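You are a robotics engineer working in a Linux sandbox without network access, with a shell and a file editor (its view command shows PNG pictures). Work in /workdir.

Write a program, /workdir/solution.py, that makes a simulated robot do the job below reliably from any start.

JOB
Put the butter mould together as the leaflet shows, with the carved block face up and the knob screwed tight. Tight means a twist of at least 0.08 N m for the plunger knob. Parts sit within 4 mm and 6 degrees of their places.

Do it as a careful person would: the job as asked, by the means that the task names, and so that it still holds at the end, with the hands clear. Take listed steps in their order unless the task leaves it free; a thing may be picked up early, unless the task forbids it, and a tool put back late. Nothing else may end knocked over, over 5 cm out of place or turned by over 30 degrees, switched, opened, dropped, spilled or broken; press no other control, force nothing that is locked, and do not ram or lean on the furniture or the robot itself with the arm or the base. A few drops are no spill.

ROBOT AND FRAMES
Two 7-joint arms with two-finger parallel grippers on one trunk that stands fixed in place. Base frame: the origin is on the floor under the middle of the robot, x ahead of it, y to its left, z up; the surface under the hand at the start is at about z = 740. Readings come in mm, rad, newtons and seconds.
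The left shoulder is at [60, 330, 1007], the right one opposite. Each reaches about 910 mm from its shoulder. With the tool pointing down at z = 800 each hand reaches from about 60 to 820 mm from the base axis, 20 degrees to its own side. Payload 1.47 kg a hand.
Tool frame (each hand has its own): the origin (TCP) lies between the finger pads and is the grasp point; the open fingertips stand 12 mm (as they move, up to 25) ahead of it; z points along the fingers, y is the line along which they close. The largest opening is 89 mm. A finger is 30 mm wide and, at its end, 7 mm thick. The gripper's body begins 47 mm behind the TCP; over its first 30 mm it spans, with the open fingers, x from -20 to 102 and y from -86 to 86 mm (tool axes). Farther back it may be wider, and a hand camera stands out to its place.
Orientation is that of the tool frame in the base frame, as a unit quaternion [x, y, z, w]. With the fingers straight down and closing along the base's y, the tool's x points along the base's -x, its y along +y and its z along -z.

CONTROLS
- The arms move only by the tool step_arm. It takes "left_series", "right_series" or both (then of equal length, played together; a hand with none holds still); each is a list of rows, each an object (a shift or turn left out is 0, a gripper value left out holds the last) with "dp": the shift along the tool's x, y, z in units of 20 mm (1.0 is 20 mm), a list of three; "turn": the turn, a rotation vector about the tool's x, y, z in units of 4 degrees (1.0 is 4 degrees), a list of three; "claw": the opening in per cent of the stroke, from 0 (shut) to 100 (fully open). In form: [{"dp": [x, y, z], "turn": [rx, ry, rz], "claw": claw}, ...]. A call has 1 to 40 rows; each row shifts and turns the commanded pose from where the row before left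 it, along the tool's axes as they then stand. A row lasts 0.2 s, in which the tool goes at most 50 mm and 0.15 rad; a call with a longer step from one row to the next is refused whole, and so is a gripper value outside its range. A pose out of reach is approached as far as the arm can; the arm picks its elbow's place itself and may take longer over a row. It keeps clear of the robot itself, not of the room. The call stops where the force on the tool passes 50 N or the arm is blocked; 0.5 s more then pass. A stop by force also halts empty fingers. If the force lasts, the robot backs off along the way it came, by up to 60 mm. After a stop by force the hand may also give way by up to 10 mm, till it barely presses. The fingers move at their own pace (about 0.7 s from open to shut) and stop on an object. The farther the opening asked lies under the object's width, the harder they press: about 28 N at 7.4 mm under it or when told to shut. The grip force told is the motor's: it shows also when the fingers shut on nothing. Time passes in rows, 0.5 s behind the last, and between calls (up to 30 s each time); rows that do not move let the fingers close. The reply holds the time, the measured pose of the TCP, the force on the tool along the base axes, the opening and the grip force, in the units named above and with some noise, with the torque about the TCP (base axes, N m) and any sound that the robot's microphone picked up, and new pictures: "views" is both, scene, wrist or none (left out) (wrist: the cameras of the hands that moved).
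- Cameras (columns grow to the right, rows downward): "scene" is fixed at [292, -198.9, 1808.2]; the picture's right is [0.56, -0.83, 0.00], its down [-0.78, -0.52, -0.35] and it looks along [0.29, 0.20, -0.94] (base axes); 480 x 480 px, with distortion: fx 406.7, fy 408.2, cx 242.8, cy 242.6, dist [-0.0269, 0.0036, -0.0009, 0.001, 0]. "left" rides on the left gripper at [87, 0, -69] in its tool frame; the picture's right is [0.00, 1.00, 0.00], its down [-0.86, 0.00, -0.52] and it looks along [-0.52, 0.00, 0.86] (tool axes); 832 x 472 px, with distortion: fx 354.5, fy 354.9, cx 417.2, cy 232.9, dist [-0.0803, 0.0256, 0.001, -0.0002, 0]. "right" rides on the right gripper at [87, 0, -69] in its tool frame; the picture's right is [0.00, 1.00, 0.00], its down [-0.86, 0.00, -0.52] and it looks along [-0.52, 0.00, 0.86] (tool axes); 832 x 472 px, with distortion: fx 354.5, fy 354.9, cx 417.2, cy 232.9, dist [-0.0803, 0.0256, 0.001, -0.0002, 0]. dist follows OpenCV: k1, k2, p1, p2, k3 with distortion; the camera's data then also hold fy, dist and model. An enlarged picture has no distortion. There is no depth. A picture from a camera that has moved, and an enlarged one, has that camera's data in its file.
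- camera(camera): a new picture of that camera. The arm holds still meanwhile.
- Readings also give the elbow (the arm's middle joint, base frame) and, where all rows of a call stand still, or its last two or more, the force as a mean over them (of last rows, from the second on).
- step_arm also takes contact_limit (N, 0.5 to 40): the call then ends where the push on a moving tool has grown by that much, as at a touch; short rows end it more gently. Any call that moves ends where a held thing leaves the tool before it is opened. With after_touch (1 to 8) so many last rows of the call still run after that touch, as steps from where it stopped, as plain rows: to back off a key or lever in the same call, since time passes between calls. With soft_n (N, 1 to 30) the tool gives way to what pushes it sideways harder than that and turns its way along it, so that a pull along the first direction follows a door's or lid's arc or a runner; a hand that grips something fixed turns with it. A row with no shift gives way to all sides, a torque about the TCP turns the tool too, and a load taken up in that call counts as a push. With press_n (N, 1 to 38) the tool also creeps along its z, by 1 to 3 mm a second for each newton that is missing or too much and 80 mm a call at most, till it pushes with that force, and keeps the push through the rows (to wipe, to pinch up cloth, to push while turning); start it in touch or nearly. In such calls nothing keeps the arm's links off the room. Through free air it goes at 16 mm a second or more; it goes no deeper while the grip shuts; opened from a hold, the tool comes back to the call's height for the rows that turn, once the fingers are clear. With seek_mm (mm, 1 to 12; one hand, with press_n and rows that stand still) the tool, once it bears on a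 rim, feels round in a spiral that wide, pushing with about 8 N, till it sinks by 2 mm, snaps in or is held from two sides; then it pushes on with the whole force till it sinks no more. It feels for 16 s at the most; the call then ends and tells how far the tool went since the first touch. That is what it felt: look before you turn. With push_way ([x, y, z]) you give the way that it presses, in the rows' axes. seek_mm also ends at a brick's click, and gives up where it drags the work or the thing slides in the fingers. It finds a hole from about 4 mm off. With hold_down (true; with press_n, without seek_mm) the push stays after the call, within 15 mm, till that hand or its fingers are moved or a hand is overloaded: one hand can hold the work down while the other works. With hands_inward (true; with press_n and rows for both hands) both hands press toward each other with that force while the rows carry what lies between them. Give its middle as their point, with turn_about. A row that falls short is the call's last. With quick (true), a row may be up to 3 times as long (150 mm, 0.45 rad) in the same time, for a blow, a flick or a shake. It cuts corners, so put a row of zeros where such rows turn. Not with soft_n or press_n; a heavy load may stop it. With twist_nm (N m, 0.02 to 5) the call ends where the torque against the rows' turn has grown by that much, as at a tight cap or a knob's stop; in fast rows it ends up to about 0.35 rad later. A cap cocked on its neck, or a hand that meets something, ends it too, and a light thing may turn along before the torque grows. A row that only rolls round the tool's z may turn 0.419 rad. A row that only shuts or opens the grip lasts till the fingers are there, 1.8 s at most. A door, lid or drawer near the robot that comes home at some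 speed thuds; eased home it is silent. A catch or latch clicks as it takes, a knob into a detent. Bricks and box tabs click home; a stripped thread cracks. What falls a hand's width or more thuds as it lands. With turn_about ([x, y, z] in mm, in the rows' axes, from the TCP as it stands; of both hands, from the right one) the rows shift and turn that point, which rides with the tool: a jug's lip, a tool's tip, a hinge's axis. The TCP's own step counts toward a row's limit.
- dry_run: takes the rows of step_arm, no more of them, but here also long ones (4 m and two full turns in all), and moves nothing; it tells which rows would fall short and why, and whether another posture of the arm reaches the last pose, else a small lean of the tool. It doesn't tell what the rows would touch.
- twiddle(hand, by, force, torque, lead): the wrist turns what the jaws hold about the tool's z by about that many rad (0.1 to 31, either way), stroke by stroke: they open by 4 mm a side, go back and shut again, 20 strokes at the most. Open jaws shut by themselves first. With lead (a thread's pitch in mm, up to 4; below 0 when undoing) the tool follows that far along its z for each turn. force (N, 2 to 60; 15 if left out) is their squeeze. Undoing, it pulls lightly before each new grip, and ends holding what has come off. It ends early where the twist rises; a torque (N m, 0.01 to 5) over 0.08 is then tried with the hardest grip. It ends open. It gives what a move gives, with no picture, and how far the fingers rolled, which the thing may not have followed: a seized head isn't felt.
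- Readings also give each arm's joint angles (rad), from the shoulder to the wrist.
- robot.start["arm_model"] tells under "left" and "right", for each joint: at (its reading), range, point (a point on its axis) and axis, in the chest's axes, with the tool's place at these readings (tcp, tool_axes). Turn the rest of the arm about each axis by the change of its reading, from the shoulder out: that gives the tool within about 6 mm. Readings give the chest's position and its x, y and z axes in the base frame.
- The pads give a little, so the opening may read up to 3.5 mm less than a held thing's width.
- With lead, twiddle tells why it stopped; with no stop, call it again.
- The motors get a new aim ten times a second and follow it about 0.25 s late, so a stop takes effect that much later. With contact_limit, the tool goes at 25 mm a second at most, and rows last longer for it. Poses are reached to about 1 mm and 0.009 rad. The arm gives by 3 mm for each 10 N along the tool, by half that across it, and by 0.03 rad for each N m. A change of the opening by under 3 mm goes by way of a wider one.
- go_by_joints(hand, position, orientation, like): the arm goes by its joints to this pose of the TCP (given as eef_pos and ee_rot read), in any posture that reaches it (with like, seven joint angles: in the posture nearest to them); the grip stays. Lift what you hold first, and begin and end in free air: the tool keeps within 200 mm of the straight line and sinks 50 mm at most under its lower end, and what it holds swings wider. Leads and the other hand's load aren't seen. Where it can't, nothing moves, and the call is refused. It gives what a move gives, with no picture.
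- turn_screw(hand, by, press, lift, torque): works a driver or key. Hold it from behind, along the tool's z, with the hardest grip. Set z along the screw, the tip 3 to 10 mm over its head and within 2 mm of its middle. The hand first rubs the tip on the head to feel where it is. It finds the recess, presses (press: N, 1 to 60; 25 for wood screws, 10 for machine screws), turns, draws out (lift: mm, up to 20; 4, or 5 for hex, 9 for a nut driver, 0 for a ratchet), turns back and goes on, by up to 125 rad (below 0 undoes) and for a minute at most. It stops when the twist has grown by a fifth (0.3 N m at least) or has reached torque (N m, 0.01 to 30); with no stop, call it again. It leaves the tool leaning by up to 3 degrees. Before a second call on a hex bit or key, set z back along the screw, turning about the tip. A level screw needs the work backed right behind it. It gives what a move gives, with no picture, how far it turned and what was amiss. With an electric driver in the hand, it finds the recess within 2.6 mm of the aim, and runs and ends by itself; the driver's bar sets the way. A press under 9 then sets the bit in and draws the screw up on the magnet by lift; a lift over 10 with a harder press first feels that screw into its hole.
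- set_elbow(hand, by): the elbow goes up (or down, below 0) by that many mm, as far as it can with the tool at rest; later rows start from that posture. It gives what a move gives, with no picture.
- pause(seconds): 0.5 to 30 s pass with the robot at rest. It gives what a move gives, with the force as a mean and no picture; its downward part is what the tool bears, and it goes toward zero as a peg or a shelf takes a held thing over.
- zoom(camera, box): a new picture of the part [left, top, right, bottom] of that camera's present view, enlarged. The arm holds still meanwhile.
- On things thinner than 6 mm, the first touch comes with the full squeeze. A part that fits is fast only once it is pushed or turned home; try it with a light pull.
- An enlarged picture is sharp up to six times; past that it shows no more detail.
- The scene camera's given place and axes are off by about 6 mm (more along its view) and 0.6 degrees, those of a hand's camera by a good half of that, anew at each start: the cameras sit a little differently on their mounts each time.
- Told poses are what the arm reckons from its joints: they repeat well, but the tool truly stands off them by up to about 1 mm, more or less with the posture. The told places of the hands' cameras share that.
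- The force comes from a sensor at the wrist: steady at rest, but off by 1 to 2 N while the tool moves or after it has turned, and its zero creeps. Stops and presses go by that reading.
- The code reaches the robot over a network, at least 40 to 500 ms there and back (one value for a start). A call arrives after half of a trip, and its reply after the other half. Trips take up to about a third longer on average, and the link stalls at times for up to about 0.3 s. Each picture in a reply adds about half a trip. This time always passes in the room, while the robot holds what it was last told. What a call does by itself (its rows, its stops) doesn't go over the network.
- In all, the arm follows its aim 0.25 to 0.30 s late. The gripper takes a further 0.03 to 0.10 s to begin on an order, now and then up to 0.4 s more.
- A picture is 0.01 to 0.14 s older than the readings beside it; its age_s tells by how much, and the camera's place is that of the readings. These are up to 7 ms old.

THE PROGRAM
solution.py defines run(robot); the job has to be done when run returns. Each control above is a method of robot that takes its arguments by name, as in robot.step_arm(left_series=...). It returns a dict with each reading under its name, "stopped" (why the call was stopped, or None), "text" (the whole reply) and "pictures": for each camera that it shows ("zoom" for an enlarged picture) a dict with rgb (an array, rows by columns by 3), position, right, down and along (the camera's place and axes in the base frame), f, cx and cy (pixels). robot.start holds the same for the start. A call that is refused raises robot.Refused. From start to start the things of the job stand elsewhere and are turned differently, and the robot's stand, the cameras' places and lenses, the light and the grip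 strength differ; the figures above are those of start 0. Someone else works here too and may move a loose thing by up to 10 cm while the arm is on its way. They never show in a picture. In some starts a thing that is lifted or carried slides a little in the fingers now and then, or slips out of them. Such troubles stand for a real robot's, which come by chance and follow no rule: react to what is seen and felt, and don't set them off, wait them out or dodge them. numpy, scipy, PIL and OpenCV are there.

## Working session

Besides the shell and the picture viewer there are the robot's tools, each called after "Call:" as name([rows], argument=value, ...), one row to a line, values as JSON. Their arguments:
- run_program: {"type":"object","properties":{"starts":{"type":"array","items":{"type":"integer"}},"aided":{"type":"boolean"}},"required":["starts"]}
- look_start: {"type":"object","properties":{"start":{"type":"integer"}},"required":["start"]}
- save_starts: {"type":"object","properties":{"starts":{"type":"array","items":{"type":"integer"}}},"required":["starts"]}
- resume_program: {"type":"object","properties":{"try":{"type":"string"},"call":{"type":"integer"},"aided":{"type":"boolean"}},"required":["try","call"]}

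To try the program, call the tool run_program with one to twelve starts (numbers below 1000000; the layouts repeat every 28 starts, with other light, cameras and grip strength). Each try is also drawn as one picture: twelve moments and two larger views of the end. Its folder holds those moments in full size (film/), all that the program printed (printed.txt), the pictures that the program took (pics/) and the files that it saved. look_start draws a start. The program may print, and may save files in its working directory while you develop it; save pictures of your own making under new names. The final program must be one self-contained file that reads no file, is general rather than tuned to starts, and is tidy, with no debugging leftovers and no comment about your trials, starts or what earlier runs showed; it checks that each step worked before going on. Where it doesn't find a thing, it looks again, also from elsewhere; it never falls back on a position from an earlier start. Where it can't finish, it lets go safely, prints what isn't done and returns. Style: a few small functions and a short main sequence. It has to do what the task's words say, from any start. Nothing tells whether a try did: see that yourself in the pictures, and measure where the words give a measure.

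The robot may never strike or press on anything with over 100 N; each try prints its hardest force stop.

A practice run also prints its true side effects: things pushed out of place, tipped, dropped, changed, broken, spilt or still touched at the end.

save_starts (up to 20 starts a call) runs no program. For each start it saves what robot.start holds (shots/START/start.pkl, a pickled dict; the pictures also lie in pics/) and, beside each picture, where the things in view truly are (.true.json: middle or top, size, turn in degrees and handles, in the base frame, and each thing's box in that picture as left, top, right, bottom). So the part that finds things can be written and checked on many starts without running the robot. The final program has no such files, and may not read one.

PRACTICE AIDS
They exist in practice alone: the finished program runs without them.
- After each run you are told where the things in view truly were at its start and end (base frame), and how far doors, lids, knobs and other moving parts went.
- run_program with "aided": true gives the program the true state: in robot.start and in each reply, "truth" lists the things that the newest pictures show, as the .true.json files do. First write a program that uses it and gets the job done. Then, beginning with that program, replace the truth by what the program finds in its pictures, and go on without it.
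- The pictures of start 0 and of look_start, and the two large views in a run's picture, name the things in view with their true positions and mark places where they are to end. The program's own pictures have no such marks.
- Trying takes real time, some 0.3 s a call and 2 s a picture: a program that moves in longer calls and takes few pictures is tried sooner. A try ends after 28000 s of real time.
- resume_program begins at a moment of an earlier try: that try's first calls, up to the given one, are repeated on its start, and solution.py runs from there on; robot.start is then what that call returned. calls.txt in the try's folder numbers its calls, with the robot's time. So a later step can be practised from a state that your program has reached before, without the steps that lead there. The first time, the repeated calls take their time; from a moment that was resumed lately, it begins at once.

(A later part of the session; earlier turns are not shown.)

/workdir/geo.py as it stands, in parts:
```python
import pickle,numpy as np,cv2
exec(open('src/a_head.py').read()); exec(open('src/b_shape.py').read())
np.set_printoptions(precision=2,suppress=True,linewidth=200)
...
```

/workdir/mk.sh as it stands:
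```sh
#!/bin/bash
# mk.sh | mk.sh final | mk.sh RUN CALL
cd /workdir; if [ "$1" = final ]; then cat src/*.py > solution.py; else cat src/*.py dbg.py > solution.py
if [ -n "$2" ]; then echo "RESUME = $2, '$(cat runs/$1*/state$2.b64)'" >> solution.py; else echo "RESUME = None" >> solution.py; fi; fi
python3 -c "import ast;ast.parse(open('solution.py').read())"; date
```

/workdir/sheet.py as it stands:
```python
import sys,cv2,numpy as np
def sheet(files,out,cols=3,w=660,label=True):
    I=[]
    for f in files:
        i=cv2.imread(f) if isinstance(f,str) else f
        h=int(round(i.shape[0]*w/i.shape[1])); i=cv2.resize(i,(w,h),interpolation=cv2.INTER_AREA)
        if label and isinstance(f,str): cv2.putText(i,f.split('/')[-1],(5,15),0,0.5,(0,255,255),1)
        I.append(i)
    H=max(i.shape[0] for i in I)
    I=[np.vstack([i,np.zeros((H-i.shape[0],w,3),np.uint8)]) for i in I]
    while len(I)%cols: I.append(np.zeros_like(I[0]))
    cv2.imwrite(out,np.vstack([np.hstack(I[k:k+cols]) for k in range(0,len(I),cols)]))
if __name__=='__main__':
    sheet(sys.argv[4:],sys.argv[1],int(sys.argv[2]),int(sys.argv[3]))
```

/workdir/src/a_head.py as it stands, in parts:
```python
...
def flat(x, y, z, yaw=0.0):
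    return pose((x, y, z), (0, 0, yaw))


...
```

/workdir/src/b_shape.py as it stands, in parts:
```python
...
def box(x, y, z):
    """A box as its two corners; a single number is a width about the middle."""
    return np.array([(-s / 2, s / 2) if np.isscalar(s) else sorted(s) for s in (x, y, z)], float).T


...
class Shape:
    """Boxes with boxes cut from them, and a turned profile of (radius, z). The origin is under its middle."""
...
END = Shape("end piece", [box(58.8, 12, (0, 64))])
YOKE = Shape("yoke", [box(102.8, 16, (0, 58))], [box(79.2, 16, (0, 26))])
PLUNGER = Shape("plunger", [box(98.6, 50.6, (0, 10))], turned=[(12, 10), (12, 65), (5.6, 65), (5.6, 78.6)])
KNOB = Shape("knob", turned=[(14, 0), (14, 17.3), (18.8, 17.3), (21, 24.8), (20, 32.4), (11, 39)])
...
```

```bash
cd /workdir && cat src/g_job.py dbg.py dev.py show.py lg.sh; ls; ls runs
```

```text
# ---------------------------------------------------------------- the mould

# The places of each kind of part in the base's frame, and how far over its place a part begins to go in.
PLACES = {BLOCK: [flat(0, 0, 26)], SIDE: [flat(0, -32.5, 22), flat(0, 32.5, 22, np.pi)],
          END: [flat(x, 0, 30, np.pi / 2) for x in (-56, 56)], YOKE: [flat(x, 0, 51, np.pi / 2) for x in (-76, 76)],
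          PLUNGER: [flat(0, 0, 42)], KNOB: [flat(0, 0, 107)]}
ENTRY = {BLOCK: 4, SIDE: 20, END: 52, YOKE: 31, PLUNGER: 52, KNOB: 13.6}
HOVER = {BLOCK: 14, SIDE: 8, END: 10, YOKE: 18, PLUNGER: 14, KNOB: 28}


def base_moves(bench):
    """Ways to slide the base, the best first, as (goal, grip, arm, the loose parts in the way)."""
    base = bench.base
    start = np.r_[base.pose[:2, 3], heading(base.pose)]
    goals = np.array([start] + [(x, y, start[2] + turn * DEG) for x in range(340, 641, 20) for y in range(-120, 121, 20)
                                for turn in range(-90, 91, 15)])

    def trace(poses, points):
        cos, sin = np.cos(poses[..., 2:]), np.sin(poses[..., 2:])
        return poses[..., None, :2] + np.stack([cos * points[:, 0] - sin * points[:, 1], sin * points[:, 0] + cos * points[:, 1]], -1)

    used = trace(goals, np.array([(76, 0), (-76, 0), (0, 33), (0, -33)]))
    reach = np.max([norm(used - arm.shoulder[:2]).max(1) for arm in bench.arms], 0)
    cost = reach.clip(600) + 0.2 * norm(goals - start) + 10 * abs(goals - start)[:, 2] + 30 * (np.arange(len(goals)) > 0)
    rim = BASE.outline(np.array([300, 0, 300]), 12)[0]
    swept = trace(start + np.linspace(0, 1, 14)[:, None, None] * (goals - start), rim[rim[:, 2] == 0])
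    loose = [thing for thing in bench.things if thing.shape in (BLOCK, YOKE, PLUNGER, KNOB)]

    def meets(distance):
        gaps = at_cells(distance, swept).min(2)
        return (gaps < np.minimum(gaps[0] - 2, 15)).any(0)

    blocked = np.array([meets(distance_to(footprint(placed(thing.pose, thing.items)))) for thing in loose])
    barred = meets(np.minimum(bench.unknown, distance_to(footprint(bench.others(base, *loose))))) | (reach > 680)
    heights = bench.heights(base)
    for k in np.argsort(cost + 150 * blocked.sum(0) + 1e4 * barred)[:(~barred).sum()]:
        goal = flat(*goals[k, :2], TABLE, goals[k, 2])
        for arm, shift, yaw in itertools.product(bench.arms, (-70, 70), (0, np.pi)):
            grip = grip_pose(BASE, yaw, shift=shift)
            if (all(arm.reaches(lifted(T @ grip, 45), 4) and norm((T @ grip)[:2, 3] - arm.shoulder[:2]) > 330 for T in (base.pose, goal))
                    and abs(arm.roll(goal @ grip) - arm.roll(base.pose @ grip)) < np.pi):
                return goal, grip, arm, [thing for thing, hit in zip(loose, blocked[:, k]) if hit], swept[:, k], k == 0
    raise Trouble("there is no room for the base within reach of both hands")


def place_base(bench):
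    """Slides the base to where both hands reach all of it."""
    base = bench.base
    while True:
        goal, grip, arm, in_way, swept, done = base_moves(bench)
        if done:
            return
        if not in_way:
            break
        lane = cv2.convexHull(np.float32(swept.reshape(-1, 2)))
        shift_part(bench, in_way[0], lambda T: cv2.pointPolygonTest(lane, tuple(T[:2, 3]), True) < -85)
    pick(bench, arm, base, grip)
    arm.move(goal @ inv(base.pose) @ arm.aim, 8)
    release(arm, GRASP[BASE][3])
    base.pose, _ = fit([arm.look()], base.items, goal, bench.others(base), (3, 3, 0, 0, 0, 2 * DEG))


def open_places(bench, shape):
    """The places still open for this kind of part, in each way round that it may sit."""
    taken = [T[:3, 3] for kind, T in bench.base.fitted if kind is shape]
    turns = {SIDE: [0], KNOB: np.arange(0, 2 * np.pi, np.pi / 12)}.get(shape, [0, np.pi])
    return [T @ flat(0, 0, 0, turn) for T in PLACES[shape] for turn in turns if all(norm(T[:3, 3] - t) > 20 for t in taken)]


def choose(bench, part):
    """The arm, grip and place that take the part upright into the mould, if there are any."""
    shape, plans, heights = part.shape, [], bench.heights(part)
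    yaws = np.arange(0, 2 * np.pi, np.pi / 12 if shape in ROUND else np.pi)
    for arm, yaw in itertools.product(bench.arms, yaws):
        grip = grip_pose(shape, yaw, shift=25 * np.cos(yaw) * (shape is SIDE))
        start = part.pose @ grip
        if not (arm.reaches(lifted(start, 70)) and is_clear(bench, heights, start, GRASP[shape][0] + GRASP[shape][3])):
            continue
        for place in open_places(bench, shape):
            end = lifted(bench.base.pose @ place @ grip, ENTRY[shape] + HOVER[shape])
            if arm.reaches(end) and is_clear(bench, 0 * heights, end, GRASP[shape][0]):
                across = abs(np.sin(2 * yaw)) * (shape is PLUNGER)
                plans.append((arm.roll(start) ** 2 + arm.roll(end) ** 2 + across + max(arm.stretch(start), arm.stretch(end)) / 50,
                              arm, grip, place))
    return min(plans, key=lambda plan: plan[0], default=[None])[1:]


def sight(bench, arm, place):
    """From one picture of both the held part and the mould, the tool's pose that puts the part in its place."""
    base, view = bench.base, arm.look()
    if refit_hold(bench, arm, view) < 0.4:
        raise Trouble(f"the {arm.part.shape.name} is not seen in the hand")
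    T, share = fit([view], base.items, base.pose, bench.others(base), (2, 2, 1, 0.15 * DEG, 0.15 * DEG, 0.8 * DEG))
    if share < SURE:
        raise Trouble("the mould is not where it was")
    base.pose = flat(*T[:2, 3], TABLE, heading(T))
    return upright(T @ place) @ inv(arm.hold)


def insert(bench, arm, place):
    """Lowers the held part into its place, feeling its way."""
    part, entry = arm.part, ENTRY[arm.part.shape]
    travel(bench, arm, lifted(bench.base.pose @ place @ inv(arm.hold), entry + HOVER[part.shape]))
    for attempt in range(4):
        goal = sight(bench, arm, place)
        arm.go(lifted(goal, entry + 3), 5, within=1)
        arm.move(lifted(goal, -3), 2, touch=4)
        short = arm.tool[2, 3] - goal[2, 3]
        print(f"{part.shape.name}: {short:.1f} mm over its place")
        if short < 2.5:
            return
        arm.go(lifted(goal, entry + HOVER[part.shape]), 6)
    raise Trouble(f"the {part.shape.name} does not go in")


def check_seat(bench, arm, part, place):
    """Sees where the released part sits in the mould, and counts it as fitted if that is its place."""
    base, view = bench.base, arm.look()
    seen, _ = fit([view], base.items, base.pose, bench.others(base), (1, 1, 0.7, 0.1 * DEG, 0.1 * DEG, 0.4 * DEG))
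    spin = DEG * (part.shape is not KNOB)
    T, share = fit([view], part.items, seen @ place, bench.others(part), (1, 1, 1.5, 0.7 * DEG, 0.7 * DEG, spin))
    off = inv(seen @ place) @ T
    print(part.shape.name, "sits", off[:3, 3].round(1), (rotvec(off) / DEG).round(1), round(share, 2))
    base.pose = flat(*seen[:2, 3], TABLE, heading(seen))
    bench.things.remove(part)
    base.fitted.append((part.shape, place @ flat(*off[:2, 3], 0, heading(off))))


def screw(bench, arm, place):
    """Sets the held knob on the plunger's thread, and turns it tight."""
    entry = ENTRY[KNOB]
    travel(bench, arm, lifted(bench.base.pose @ place @ inv(arm.hold), entry + HOVER[KNOB]))
    goal = sight(bench, arm, place)
    arm.go(lifted(goal, entry + 3), 5, within=1)
    arm.move(lifted(arm.aim, -entry - 4), 1, touch=4)
    print("knob met at", arm.tool[2, 3] - goal[2, 3])
    for _ in range(3):
        arm.call("twiddle", hand=arm.name, by=20, force=15, torque=0.15, lead=2)
        print(arm.reading["text"].split("chest axes")[-1][:500], arm.tool[2, 3] - goal[2, 3])
        if arm.tool[2, 3] - goal[2, 3] < 2:
            break
    arm.aim = arm.tool


def fit_part(bench, shape):
    """Takes a part of this kind, and puts it in its place."""
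    part = next(thing for thing in bench.things if thing.shape is shape)
    if not choose(bench, part):
        shift_part(bench, part, lambda T: True)
    arm, grip, place = choose(bench, part)
    pick(bench, arm, part, grip)
    (screw if shape is KNOB else insert)(bench, arm, place)
    release(arm)
    check_seat(bench, arm, part, place)


def assemble(bench):
    if not bench.base.fitted:
        place_base(bench)
    for shape in (BLOCK, SIDE, SIDE, END, END, YOKE, YOKE, PLUNGER, KNOB)[len(bench.base.fitted):]:
        fit_part(bench, shape)
    for arm in bench.arms:
        park(arm)


def run(robot):
    bench = Bench(robot)
    for arm in bench.arms:
        arm.unwind()
    take_stock(bench)
    assemble(bench)


# ======== development wrapper
import pickle, time, sys, traceback
np.set_printoptions(precision=2, suppress=True, linewidth=200)
_run, _call, _fit, _look = run, Arm.call, fit, Arm.look
LOG = open('log.txt', 'w'); T0 = time.time(); REC = []; N = [0]
_print = print
def log(*a): _print(*a, file=LOG, flush=True)
def print(*a): _print(*a); log('>>', *a)
def stack(): return '/'.join(f.name for f in traceback.extract_stack()[:-2] if f.name not in ('run', '<module>', 'step', 'call', '_c', '<lambda>', 'g', 'assemble', 'fit_part') and 'solution' in f.filename)
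def _c(self, control, **kw):
    r = _call(self, control, **kw); R = self.reading; N[0] += 1
    if control != 'camera':
        n = len(kw.get(self.name + '_series', []))
        log(N[0], f"{R['time_s']:.0f}s/{time.time()-T0:.0f}", self.name[0], stack(), n, self.tool[:3, 3], 'F', np.round(R[self.name + '_force'], 1), 'M', np.round(R[self.name + '_wrist_torque'], 2), 'w', self.opening, R[self.name + '_finger_force'], (r or '').replace('the force on the tool changed by as much as was asked', 'TOUCH').split('; the comm')[0][:90], R.get('sound', ''))
    return r
def _l(self):
    v = _look(self); v.no = N[0]
    if self.part and 'truth' in self.reading:
        P = self.tool @ self.hold; c = apply(P, (0, 0, self.part.shape.size[2] / 2))
        for t in sorted([t for t in self.reading['truth'] if self.part.shape.name in t['name']], key=lambda t: norm(c - t['centre']))[:1]:
            log('   truth-held', (t['centre'] - c) @ self.tool[:3, :3], 'tilt', t['tilt'], t['foot_top_z'], 'yaw', round(wrap(t['yaw'] * DEG - heading(P), np.pi) / DEG, 1))
    REC.append((N[0], self.name, {k: x for k, x in self.reading.items()}, self.mount, self.part and self.part.shape.name, self.hold)); return v
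FITS = []
def _f(views, items, T, others=(), *a):
    U, share = _fit(views, items, T, others, *a)
    st = stack()
    if 'take_stock' not in st and 'detect' not in st:
        d = inv(T) @ U
        log('   fit', st.replace('/<genexpr>', '').split('/')[-1], views[0].no, items[0][0].name, f'{share:.2f}', d[:3, 3], rotvec(d) / DEG)
        FITS.append((views[0].no, [(s.name, P) for s, P in items], T, U, [(s.name, P) for s, P in others], a))
    return U, share
Arm.call, Arm.look, fit = _c, _l, _f
import io, base64, zlib
SHAPES = {s.name: s for s in (BASE, REST, BLOCK, SIDE, END, YOKE, PLUNGER, KNOB)}
class _P(pickle.Pickler):
    def persistent_id(self, o):
        if isinstance(o, Shape): return 'S' + o.name
        if isinstance(o, type) and o.__name__ in ('Arm', 'Bench', 'Thing'): return 'C' + o.__name__
        if isinstance(o, View): return 'N'
        if o is ROBOT[0]: return 'R'
        if isinstance(o, dict) and 'rgb' in o: return 'N'
class _U(pickle.Unpickler):
    def persistent_load(self, p): return {'S': lambda: SHAPES[p[1:]], 'C': lambda: globals()[p[1:]], 'N': lambda: None, 'R': lambda: ROBOT[0]}[p[0]]()
ROBOT = [None]
def save(bench):
    f = io.BytesIO(); _P(f).dump(bench); open(f'state{N[0]}.b64', 'wb').write(base64.b64encode(zlib.compress(f.getvalue())))
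def saving(f):
    def g(bench, *a):
        log('== state', N[0], f.__name__, a and a[0].name); save(bench); return f(bench, *a)
    return g
fit_part, place_base = saving(fit_part), saving(place_base)
def run(robot):
    ROBOT[0] = robot
    try:
        if RESUME:
            N[0] = RESUME[0]; assemble(_U(io.BytesIO(zlib.decompress(base64.b64decode(RESUME[1])))).load())
        else: _run(robot)
    except Exception: _print(''.join(l for l in traceback.format_exc().splitlines(True) if l.strip(' ^~\n'))[-700:])
    pickle.dump((REC, FITS), open('rec.pkl', 'wb'))
    _print(f'real {time.time()-T0:.0f} cpu {time.process_time():.0f}')
import pickle,glob,time,json,sys,os
os.environ['OMP_NUM_THREADS']='1'
for f in sorted(glob.glob('src/*.py')): exec(compile(open(f).read(),f,'exec'))
from sheet import sheet
np.set_printoptions(precision=2,suppress=True,linewidth=200)
class FR:
    def __init__(s,n=0): s.start=pickle.load(open(f'shots/{n}/start.pkl','rb'))
def mkview(arm,r):
    arm.reading=r
    return View(arm)
def draw(view,items,others=(),scale=2):
    im=cv2.resize(view.lens['rgb'][:,:,::-1],None,fx=scale,fy=scale,interpolation=cv2.INTER_CUBIC)
    P=view.visible(items,others)[0]
    for u,v in (view.project(P)+0.5)*scale-0.5: cv2.circle(im,(int(round(u)),int(round(v))),1,(0,0,255),-1)
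    return im
def mnt(a): d=inv(a.told_mount)@a.mount; return np.r_[d[:3,3],rotvec(d)/DEG]
exec(open('dev.py').read())
SH={s.name:s for s in (BASE,REST,BLOCK,SIDE,END,YOKE,PLUNGER,KNOB)}
def load(run):
    REC,FITS=pickle.load(open(glob.glob(f'runs/{run}*')[0]+'/rec.pkl','rb')); b=Bench(FR()); arms={a.name:a for a in b.arms}
    R={r[0]:r for r in REC}
    def view(no):
        _,n,r,m,p,h=R[no]; arms[n].mount=m; return mkview(arms[n],r)
    return R,FITS,view
def named(l): return [(SH[n],P) for n,P in l]
if __name__=='__main__':
    R,FITS,view=load(sys.argv[1]); ims=[]
    for no in map(int,sys.argv[2:]):
        v=view(no); F=[f for f in FITS if f[0]==no]
        items=[i for f in F for i in placed(f[3],named(f[1]))]
        im=draw(v,items) if items else cv2.resize(v.lens['rgb'][:,:,::-1],None,fx=2,fy=2)
        cv2.putText(im,str(no),(10,40),0,1.3,(0,255,255),2); ims.append(im)
    sheet(ims,'v/a.png',1 if len(ims)==1 else 2,1400 if len(ims)==1 else 832)
#!/bin/bash
grep -v 'travel\|^>>\|release/\|pick/g' /workdir/runs/$1*/log.txt | sed 's/insert\///; s/go\/move/go/; s/stopped in row/row/; s/ (left hand)//; s/ (right hand)//; s/  */ /g' | cut -c1-${2:-170}
base.py
dbg.py
dev.py
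dims0.py
geo.py
geo1.py
kin.py
lab.py
layouts.py
lg.sh
main.py
mk.sh
pfit.py
pics
runs
sheet.py
shots
show.py
solution.py
src
start0
t1.py
t2.py
t3.py
t4.py
t5.py
t6.py
v
003_start9
004_start9
005_start9
006_start23
007_start9
008_start9
009_start4
010_start4
011_start0
011_start11
011_start18
011_start19
011_start22
011_start23
011_start24
011_start26
011_start8
012_start15
012_start18
012_start22
012_start9
013_start9
014_start9
015_start9
016_start4
017_start4
018_start4
```

```bash
cd /workdir && ls runs/018_start4 && ./lg.sh 018 | tail -32 && cat pfit.py | head -60 && cat shots/4/pics/*scene*.true.json | head -c 3000
```

```text
calls.txt
film
film.png
log.txt
pics
printed.txt
rec.pkl
solution.py
state113.b64
state130.b64
state145.b64
state32.b64
state49.b64
state66.b64
state81.b64
state97.b64
110 231s/162 l move 30 [474.6 91.3 831.4] F [ 0.5 -0.7 0.4] M [0.06 0.04 0.01] w 12.2 24.6 row 30: TOUCH 
 fit check_seat 113 base 0.92 [-0.04 -0.27 -0.24] [-0.16 -0.04 -0.03]
 fit check_seat 113 end piece 0.88 [0.17 0.24 1.07] [-0.01 -0.12 0.43]
== state 113 fit_part yoke
 fit pick 117 yoke 0.94 [-0.58 0.31 0.03] [ 0. 0. -0.66]
118 247s/176 r pick/move 9 [443.3 -89.2 810.8] F [ 0.1 -0.4 0. ] M [0.05 0.01 0.01] w 33.8 0.0 
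 fit pick 120 yoke 0.87 [-0.39 0.83 0. ] [-0.06 -0.01 0.03]
 truth-held [-0.73 -0.53 -0.7 ] tilt 1 [840.0, 899.0] yaw 0.2
 fit refit_hold 124 yoke 0.93 [-0.09 0.05 -0.01] [-0.02 0. 0. ]
 fit refit_hold 124 yoke 0.91 [-0.2 -0.03 -0.07] [-0.21 0.13 0.02]
 fit sight 124 base 0.95 [0.28 1.82 0.48] [ 0.01 0.08 -0.2 ]
125 257s/190 r go 3 [344.8 116.6 896. ] F [-0.1 -0.3 -0.8] M [ 0.03 -0.02 0. ] w 16.0 20.3 
126 258s/192 r go 1 [344.8 116.6 896.4] F [-0.2 -0.4 -0.9] M [ 0.06 -0.03 0. ] w 16.0 20.3 
127 263s/197 r move 19 [345.4 115.7 863.8] F [0. 0.4 0.3] M [-0.07 0.01 0. ] w 16.0 20.4 row 19: TOUCH 
 fit check_seat 130 base 0.96 [0.19 0.19 0.86] [-0.07 0.06 -0.04]
 fit check_seat 130 yoke 0.91 [-0.01 -0.55 1.27] [-0.2 -0.4 0.29]
== state 130 fit_part yoke
 fit pick 133 yoke 0.94 [-0.04 0.42 0.09] [ 0. 0. -0.81]
134 273s/207 r pick/move 10 [538.9 -63.9 810.8] F [ 0.4 0.3 -0.1] M [-0.03 0.05 -0.01] w 33.8 0.0 
 fit pick 136 yoke 0.84 [-0.29 1.07 0.2 ] [-0.05 -0. -0.08]
 truth-held [-0.83 -0.89 3.8 ] tilt 0 [836.0, 894.0] yaw 0.4
 fit refit_hold 140 yoke 0.65 [-0.16 0.04 0.01] [ 0.01 -0.01 -0. ]
 fit refit_hold 140 yoke 0.90 [-0.89 0.07 3.65] [0.06 0.8 0.03]
 fit sight 140 base 0.90 [ 0.01 -0.27 0.08] [-0.07 -0.02 -0.02]
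141 282s/220 r go 3 [494.7 89.4 898.7] F [ 0.3 0. -0.7] M [0. 0.04 0. ] w 16.0 24.4 
142 287s/226 r move 19 [494.6 89.7 867.6] F [ 0.2 -0.4 0.5] M [ 0.04 -0.01 0. ] w 16.0 24.3 row 19: TOUCH 
 fit check_seat 145 base 0.91 [-0.53 -0.28 -0.35] [-0.01 0.05 0.05]
 fit check_seat 145 yoke 0.92 [0.35 0.1 1.87] [-0.04 -0.16 0.01]
== state 145 fit_part plunger
 fit pick 148 plunger 0.91 [-1.97 1.48 0.54] [0. 0. 0.26]
149 298s/239 r pick/move 9 [ 705. -192. 805.5] F [ 0.1 0.3 -0.1] M [-0.04 0.02 0. ] w 42.2 0.0 
 fit pick 151 plunger 0.84 [0.08 0.27 2.1 ] [-0.01 -0.02 0.02]
exec(open('show.py').read().split("if __name__")[0])
def pfit(make,p0,obs,steps=(4,3,2,1.5,1,1),prior=2.):
    """obs: list of (views,T,others); T has x,y,yaw free, each view a small shift"""
    p=np.array(p0,float); Ts=[o[1] for o in obs]
    for w in steps:
        rows=[];nv=sum(len(o[0]) for o in obs); n=len(p)+3*len(obs)+3*nv; k=0
        for j,((V,_,oth),T) in enumerate(zip(obs,Ts)):
            for v in V:
                eye=apply(inv(T),v.camera[:3,3]); S=make(*p); P,Tg,O=S.outline(eye,2.0137)
                vis=~S.hides(P+0.1*O,eye); W=apply(T,P)
                for s,U in [*oth,*v.hand]: vis&=~s.hides(apply(inv(U),W),apply(inv(U),v.camera[:3,3]))
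                at=v.project(W); vis&=((at>6)&(at<[825,465])).all(1)
                if vis.sum()>10:
                    nor,st,off=v.edges(W[vis],Tg[vis]@T[:3,:3].T,12); o,wt=nearest_edges(st,off,np.zeros(vis.sum()),w)
                    J=np.zeros((vis.sum(),n)); d=lambda Q:((v.project(Q[vis])-at[vis])*nor).sum(1)*1e4
                    for i in range(len(p)):
                        q=p.copy(); q[i]+=1e-4; Q=make(*q).outline(eye,2.0137)[0]
                        if Q.shape==P.shape: J[:,i]=d(apply(T,Q))
                    for i,e in enumerate(np.eye(3)*1e-4): J[:,len(p)+3*j+i]=d(apply(T@flat(e[0],e[1],0,e[2]*DEG),P)); J[:,len(p)+3*len(obs)+3*k+i]=d(W+e)
                    rows.append((J*np.sqrt(wt)[:,None],o*np.sqrt(wt)))
                k+=1
        J=np.vstack([r[0] for r in rows]); r=np.concatenate([r[1] for r in rows])
        x=np.linalg.solve(J.T@J+np.diag([1/prior**2]*len(p)+[.1]*3*len(obs)+[30]*3*nv),J.T@r); p+=x[:len(p)]
        Ts=[T@flat(*x[len(p)+3*j:][:2],0,x[len(p)+3*j+2]*DEG) for j,T in enumerate(Ts)]
    print(p); return make(*p),Ts
def lev(T): T=upright(T); T[2,3]=TABLE; return T
if __name__=='__main__':
    R6,_,v6=load('016'); SV=[v6(n) for n in sorted(R6)[:8]]; R,FITS,view=load('018'); m={}
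    CV={n:view(n) for n in (148,151,117,120,133,136,124,140)}
    for v in SV: v.arm=CV[148].arm if v.arm.name=='right' else view(sorted(R)[5]).arm
    F=lambda n:[f for f in FITS if f[0]==n][0]
    mk=lambda L,W,t,r,h,r2,r3,top:Shape('p',[box(L,W,(0,t))],turned=[(r,t),(r,h),(r2,h),(r2,top-1.2),(r3,top)])
    S,Ts=pfit(mk,(98.6,50.6,12,12,68,5.6,4.8,79),[(SV+[CV[148]],lev(F(148)[3]),[]),([CV[151]],lev(F(151)[3]),[])])
    ims=[draw(CV[151],[(S,Ts[1])],scale=3)[400:1300,800:1700]]
    mk=lambda L,W,H,g,h:Shape('y',[box(L,W,(0,H))],[box(g,W+1,(-1,h))])
    S,Ts=pfit(mk,(102.8,16,58,79.2,25),[(SV+[CV[117]],lev(F(117)[3]),named(F(117)[4])),(SV+[CV[133]],lev(F(133)[3]),named(F(133)[4]))])
    ims.append(draw(CV[140],[i for f in FITS if f[0]==140 for i in placed(f[3],named(f[1]))][1:],scale=3)[300:1400,700:1800])
    sheet(ims,'v/a.png',2,850)
{"time_s": 0.0, "things": [{"name": "mould base", "centre": [441.0, 136.0, 755.0], "size": [220.0, 140.0, 30.0], "yaw": 4.0, "tilt": 0, "foot_top_z": [740.0, 770.0], "box": [149, 213, 253, 282]}, {"name": "carved block", "centre": [671.0, -55.0, 748.0], "size": [99.0, 51.0, 16.0], "yaw": -144.0, "tilt": 0, "foot_top_z": [740.0, 756.0], "box": [303, 253, 334, 297]}, {"name": "long side", "centre": [534.0, 328.0, 776.0], "size": [180.0, 13.0, 60.0], "yaw": 96.0, "tilt": 0, "foot_top_z": [746.0, 806.0], "box": [170, 150, 217, 210]}, {"name": "end piece", "centre": [435.0, 317.0, 778.0], "size": [59.0, 12.0, 64.0], "yaw": -84.0, "tilt": 0, "foot_top_z": [746.0, 810.0], "box": [159, 191, 173, 215]}, {"name": "mould yoke", "centre": [538.0, -64.0, 769.0], "size": [103.0, 16.0, 58.0], "yaw": 100.0, "tilt": 0, "foot_top_z": [740.0, 798.0], "box": [260, 285, 296, 324]}, {"name": "long side", "centre": [584.0, 334.0, 776.0], "size": [180.0, 13.0,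 60.0], "yaw": 96.0, "tilt": 0, "foot_top_z": [746.0, 806.0], "box": [185, 139, 232, 199]}, {"name": "end piece", "centre": [485.0, 323.0, 778.0], "size": [59.0, 12.0, 64.0], "yaw": -84.0, "tilt": 0, "foot_top_z": [746.0, 810.0], "box": [168, 176, 188, 204]}, {"name": "mould yoke", "centre": [443.0, -89.0, 769.0], "size": [103.0, 16.0, 58.0], "yaw": -94.0, "tilt": 0, "foot_top_z": [740.0, 798.0], "box": [239, 314, 264, 356]}, {"name": "butter plunger", "centre": [705.0, -193.0, 779.0], "size": [98.0, 50.0, 79.0], "yaw": 13.0, "tilt": 0, "foot_top_z": [740.0, 819.0], "box": [341, 293, 383, 336]}, {"name": "plunger knob", "centre": [611.0, 104.0, 759.0], "size": [42.0, 42.0, 39.0], "yaw": 118.0, "tilt": 0, "foot_top_z": [740.0, 779.0], "box": [256, 227, 273, 243]}, {"name": "drying rest", "centre": [510.0, 325.0, 752.0], "size": [120.0, 190.0, 24.0], "yaw": -84.0, "tilt": 0, "foot_top_z": [740.0, 764.0], "box": [147, 161, 222, 228]}]}
```

```bash
cd /workdir && python3 - <<'E'
import re
s=open('src/b_shape.py').read()
s=s.replace('''YOKE = Shape("yoke", [box(102.8, 16, (0, 58))], [box(79.2, 16, (0, 26))])
PLUNGER = Shape("plunger", [box(98.6, 50.6, (0, 10))], turned=[(12, 10), (12, 65), (5.6, 65), (5.6, 78.6)])''','''YOKE = Shape("yoke", [box(102.2, 16, (0, 58.4))], [box(79.4, 16, (0, 26))])
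PLUNGER = Shape("plunger", [box(98.4, 50.4, (0, 12.2))],
                turned=[(12, 12.2), (12, 66.3), (11, 67.4), (5.8, 67.4), (5.8, 77.9), (4.9, 79)])''')
open('src/b_shape.py','w').write(s)
s=open('src/g_job.py').read()
s=s.replace("flat(x, 0, 51, np.pi / 2)","flat(x, 0, 53, np.pi / 2)").replace("flat(0, 0, 107)","flat(0, 0, 109.4)").replace("YOKE: 31, PLUNGER: 52, KNOB: 13.6","YOKE: 29, PLUNGER: 52, KNOB: 11.6")
open('src/g_job.py','w').write(s)
E
./mk.sh 018 145; ls v | head -80; cat runs/018_start4/calls.txt | sed -n '108,120p' | cut -c1-150
```

```text
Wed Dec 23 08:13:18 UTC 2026
a.png
b.png
leaf.png
scenes.png
scenes2.png
108 222.8 s step_arm
109 223.8 s step_arm
110 230.7 s step_arm
111 232.1 s step_arm
112 233.9 s step_arm
113 234.2 s camera
114 235.8 s step_arm
115 239.4 s step_arm
116 243.6 s step_arm
117 243.9 s camera
118 246.7 s step_arm
119 248.2 s step_arm
120 248.5 s camera
```

View /workdir/v/leaf.png

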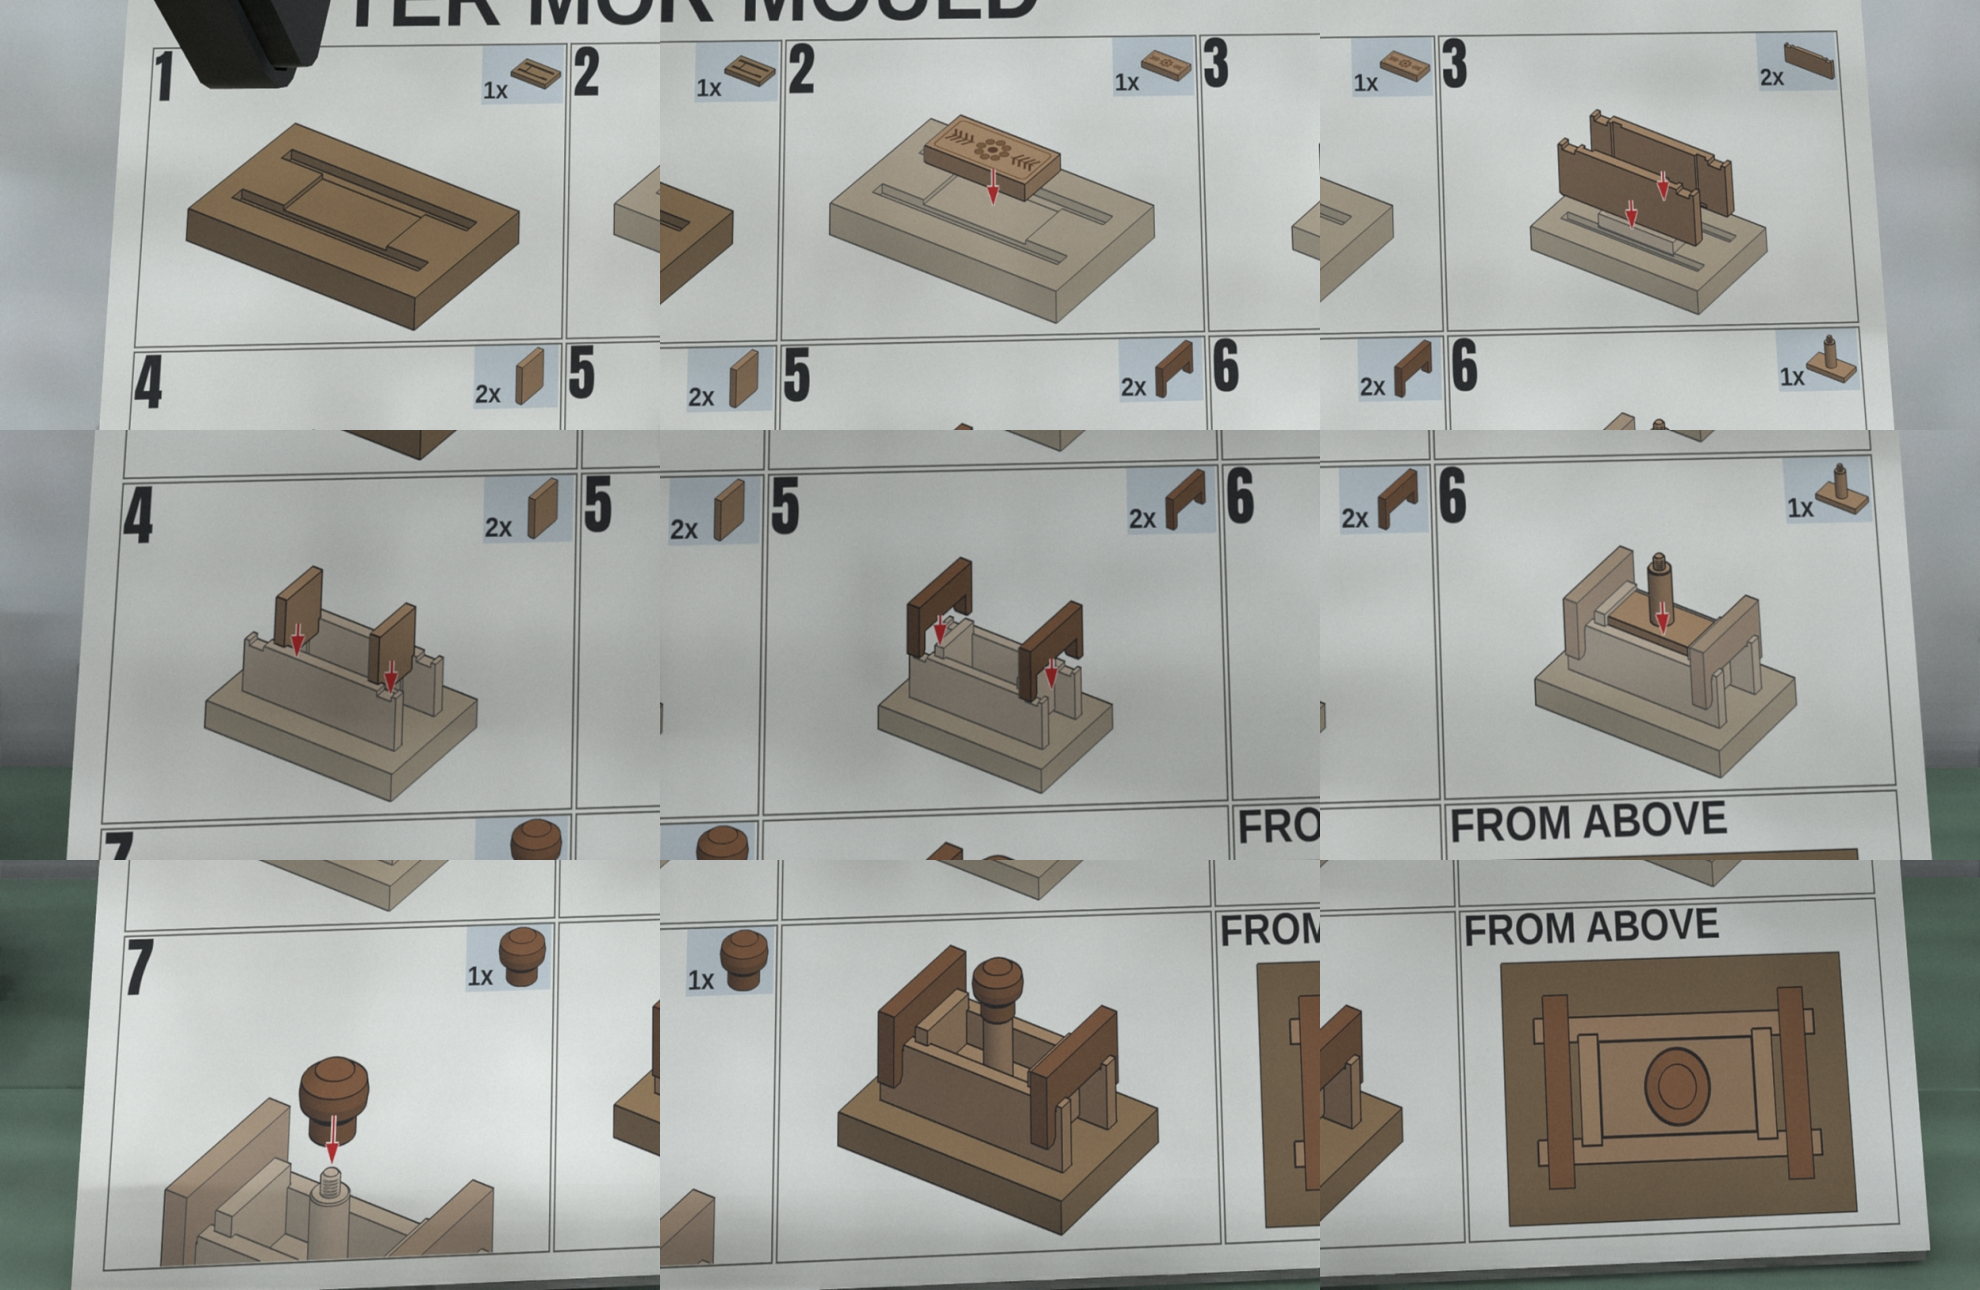

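```bash
cd /workdir && wc -l runs/018_start4/calls.txt; tail -15 runs/018_start4/calls.txt; head -3 runs/018_start4/calls.txt; head -3 runs/018_start4/log.txt | cut -c1-150
```

```text
153 runs/018_start4/calls.txt
139 280.4 s step_arm
140 280.6 s camera
141 282.4 s step_arm
142 287.1 s step_arm
143 288.5 s step_arm
144 290.3 s step_arm
145 290.6 s camera
146 293.9 s step_arm
147 295.3 s step_arm
148 295.6 s camera
149 298.4 s step_arm
150 300.0 s step_arm
151 300.2 s camera
152 302.4 s step_arm
153 305.1 s step_arm
1 3.4 s go_by_joints
2 6.8 s go_by_joints
3 8.6 s step_arm
== state 32 place_base ()
== state 32 fit_part block
33 89s/3 l pick/travel/make_room/park/go/move 3 [350.6 112.5 930.8] F [ 0.  -0.2  0.5] M [0.03 0.   0.  ] w 58.1 0.2  
```

Call:
resume_program(try="018_start4", call=145, aided=true)

```text
start 4: the program ran to its end; ended at 304 s after 9 calls; force stops 0; side effects: none; picture: runs/019_start4/film.png
truly, at the start (base frame, mm): mould base middle [441.0, 136.0, 755.0], turned 4.0 degrees; carved block middle [671.0, -55.0, 748.0], turned -144.0 degrees; long side middle [534.0, 328.0, 776.0], turned 96.0 degrees; end piece middle [435.0, 317.0, 778.0], turned -84.0 degrees; mould yoke middle [538.0, -64.0, 769.0], turned 100.0 degrees; long side middle [584.0, 334.0, 776.0], turned 96.0 degrees; end piece middle [485.0, 323.0, 778.0], turned -84.0 degrees; mould yoke middle [443.0, -89.0, 769.0], turned -94.0 degrees; butter plunger middle [705.0, -193.0, 779.0], turned 13.0 degrees; plunger knob middle [611.0, 104.0, 759.0], turned 118.0 degrees; drying rest middle [510.0, 325.0, 752.0], turned -84.0 degrees
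truly, at the end (base frame, mm): mould base middle [419.0, 101.0, 755.0], turned -10.0 degrees; carved block middle [419.0, 102.0, 774.0], turned 170.0 degrees; long side middle [425.0, 133.0, 792.0], turned 170.0 degrees; end piece middle [364.0, 111.0, 802.0], turned -100.0 degrees; mould yoke middle [493.0, 88.0, 810.0], turned 80.0 degrees; long side middle [583.0, 337.0, 776.0], turned 96.0 degrees; end piece middle [475.0, 92.0, 802.0], turned -100.0 degrees; mould yoke middle [344.0, 113.0, 813.0], turned -101.0 degrees; butter plunger middle [706.0, -193.0, 779.0], turned 11.0 degrees; plunger knob middle [611.0, 104.0, 759.0], turned 118.0 degrees; leaflet middle [924.0, 6.0, 873.0], turned -88.0 degrees; drying rest middle [509.0, 325.0, 752.0], turned -84.0 degrees; ramekin middle [950.0, -400.0, 761.0], turned -86.0 degrees
h, *a)
  File "solution.py", line 945, in fit_part
    (screw if shape is KNOB else insert)(bench, arm, place)
  File "solution.py", line 896, in insert
    travel(bench, arm, lifted(bench.base.pose @ place @ inv(arm.hold), entry + HOVER[part.shape]))
  File "solution.py", line 708, in travel
    arm.go(lifted(goal, max(0, safe - goal[2, 3])), 30 if arm.part else 45, opening)
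  File "solution.py", line 528, in go
    self.move(goal, pace, opening)
  File "solution.py", line 520, in move
    raise Trouble(f"the {self.name} arm stopped: {stopped}")
<run_path>.Trouble: the right arm stopped: stopped in row 2 (right hand): the held thing left the tool; the commanded pose is now the measured one

real 182 cpu 1
```

```bash
cd /workdir && cat runs/019_start4/log.txt | cut -c1-200; tail -5 runs/018_start4/log.txt | cut -c1-200; ls runs/019_start4 runs/019_start4/film
```

```text
== state 145 fit_part plunger
146 291s/170 r pick/travel/go/move 9 [ 706.9 -192.1  886.9] F [ 0.  -0.1  0.1] M [0.01 0.   0.01] w 42.2 0.1  
147 293s/171 r pick/travel/go/move 3 [ 707.4 -194.1  852.2] F [-0.2 -0.5  0.1] M [ 0.07 -0.04  0.01] w 42.2 0.0  
   fit pick 148 plunger 0.90 [-1.85  1.22  0.29] [0.   0.   0.29]
149 295s/173 r pick/go/move 1 [ 706.1 -192.5  851.7] F [ 0.1 -0.4  0.5] M [0.06 0.03 0.02] w 42.2 0.0  
150 298s/175 r pick/move 10 [ 706.2 -193.1  805.4] F [-0.2  0.  -0.3] M [ 0.   -0.03  0.  ] w 42.2 0.1  
151 300s/177 r pick/grip 2 [ 706.3 -193.   805.7] F [ 0.1  0.  -0.2] M [0.   0.01 0.  ] w 23.9 24.8  
   fit pick 152 plunger 0.90 [ 0.3  -0.31  0.22] [-0.01  0.04 -0.14]
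153 303s/181 r insert/travel/go/move 6 [ 705.9 -193.6  925.8] F [-0.6 -0.1  0.1] M [-0.03 -0.08 -0.01] w 14.8 0.1  
154 304s/182 r insert/travel/go/move 14 [ 703.9 -190.   925.7] F [0.2 1.2 0.4] M [-0.1   0.04  0.01] w 14.8 0.0 stopped in row 2 (right hand): the held thing left the tool 
149 298s/239 r pick/move 9 [ 705.  -192.   805.5] F [ 0.1  0.3 -0.1] M [-0.04  0.02  0.  ] w 42.2 0.0  
150 300s/240 r pick/grip 2 [ 705.1 -192.2  805.5] F [-0.2  0.2  0.1] M [ 0.01 -0.02  0.01] w 23.9 21.3  
   fit pick 151 plunger 0.84 [0.08 0.27 2.1 ] [-0.01 -0.02  0.02]
152 302s/244 r insert/travel/go/move 6 [ 705.  -192.6  922.4] F [ 0.2  0.  -1.4] M [ 0.01  0.02 -0.01] w 23.9 21.7  
153 305s/247 r insert/travel/go/move 14 [538.6 -20.9 922.4] F [-1.2  0.3 -0.1] M [-0.09 -0.18  0.01] w 15.2 0.0 stopped in row 10 (right hand): the held thing left the tool 
runs/019_start4:
calls.txt
film
film.png
log.txt
pics
printed.txt
rec.pkl
solution.py
state145.b64

runs/019_start4/film:
00_87s.png
01_100s.png
02_113s.png
03_130s.png
04_147s.png
05_165s.png
06_174s.png
07_199s.png
08_229s.png
09_254s.png
10_284s.png
11_304s.png
```

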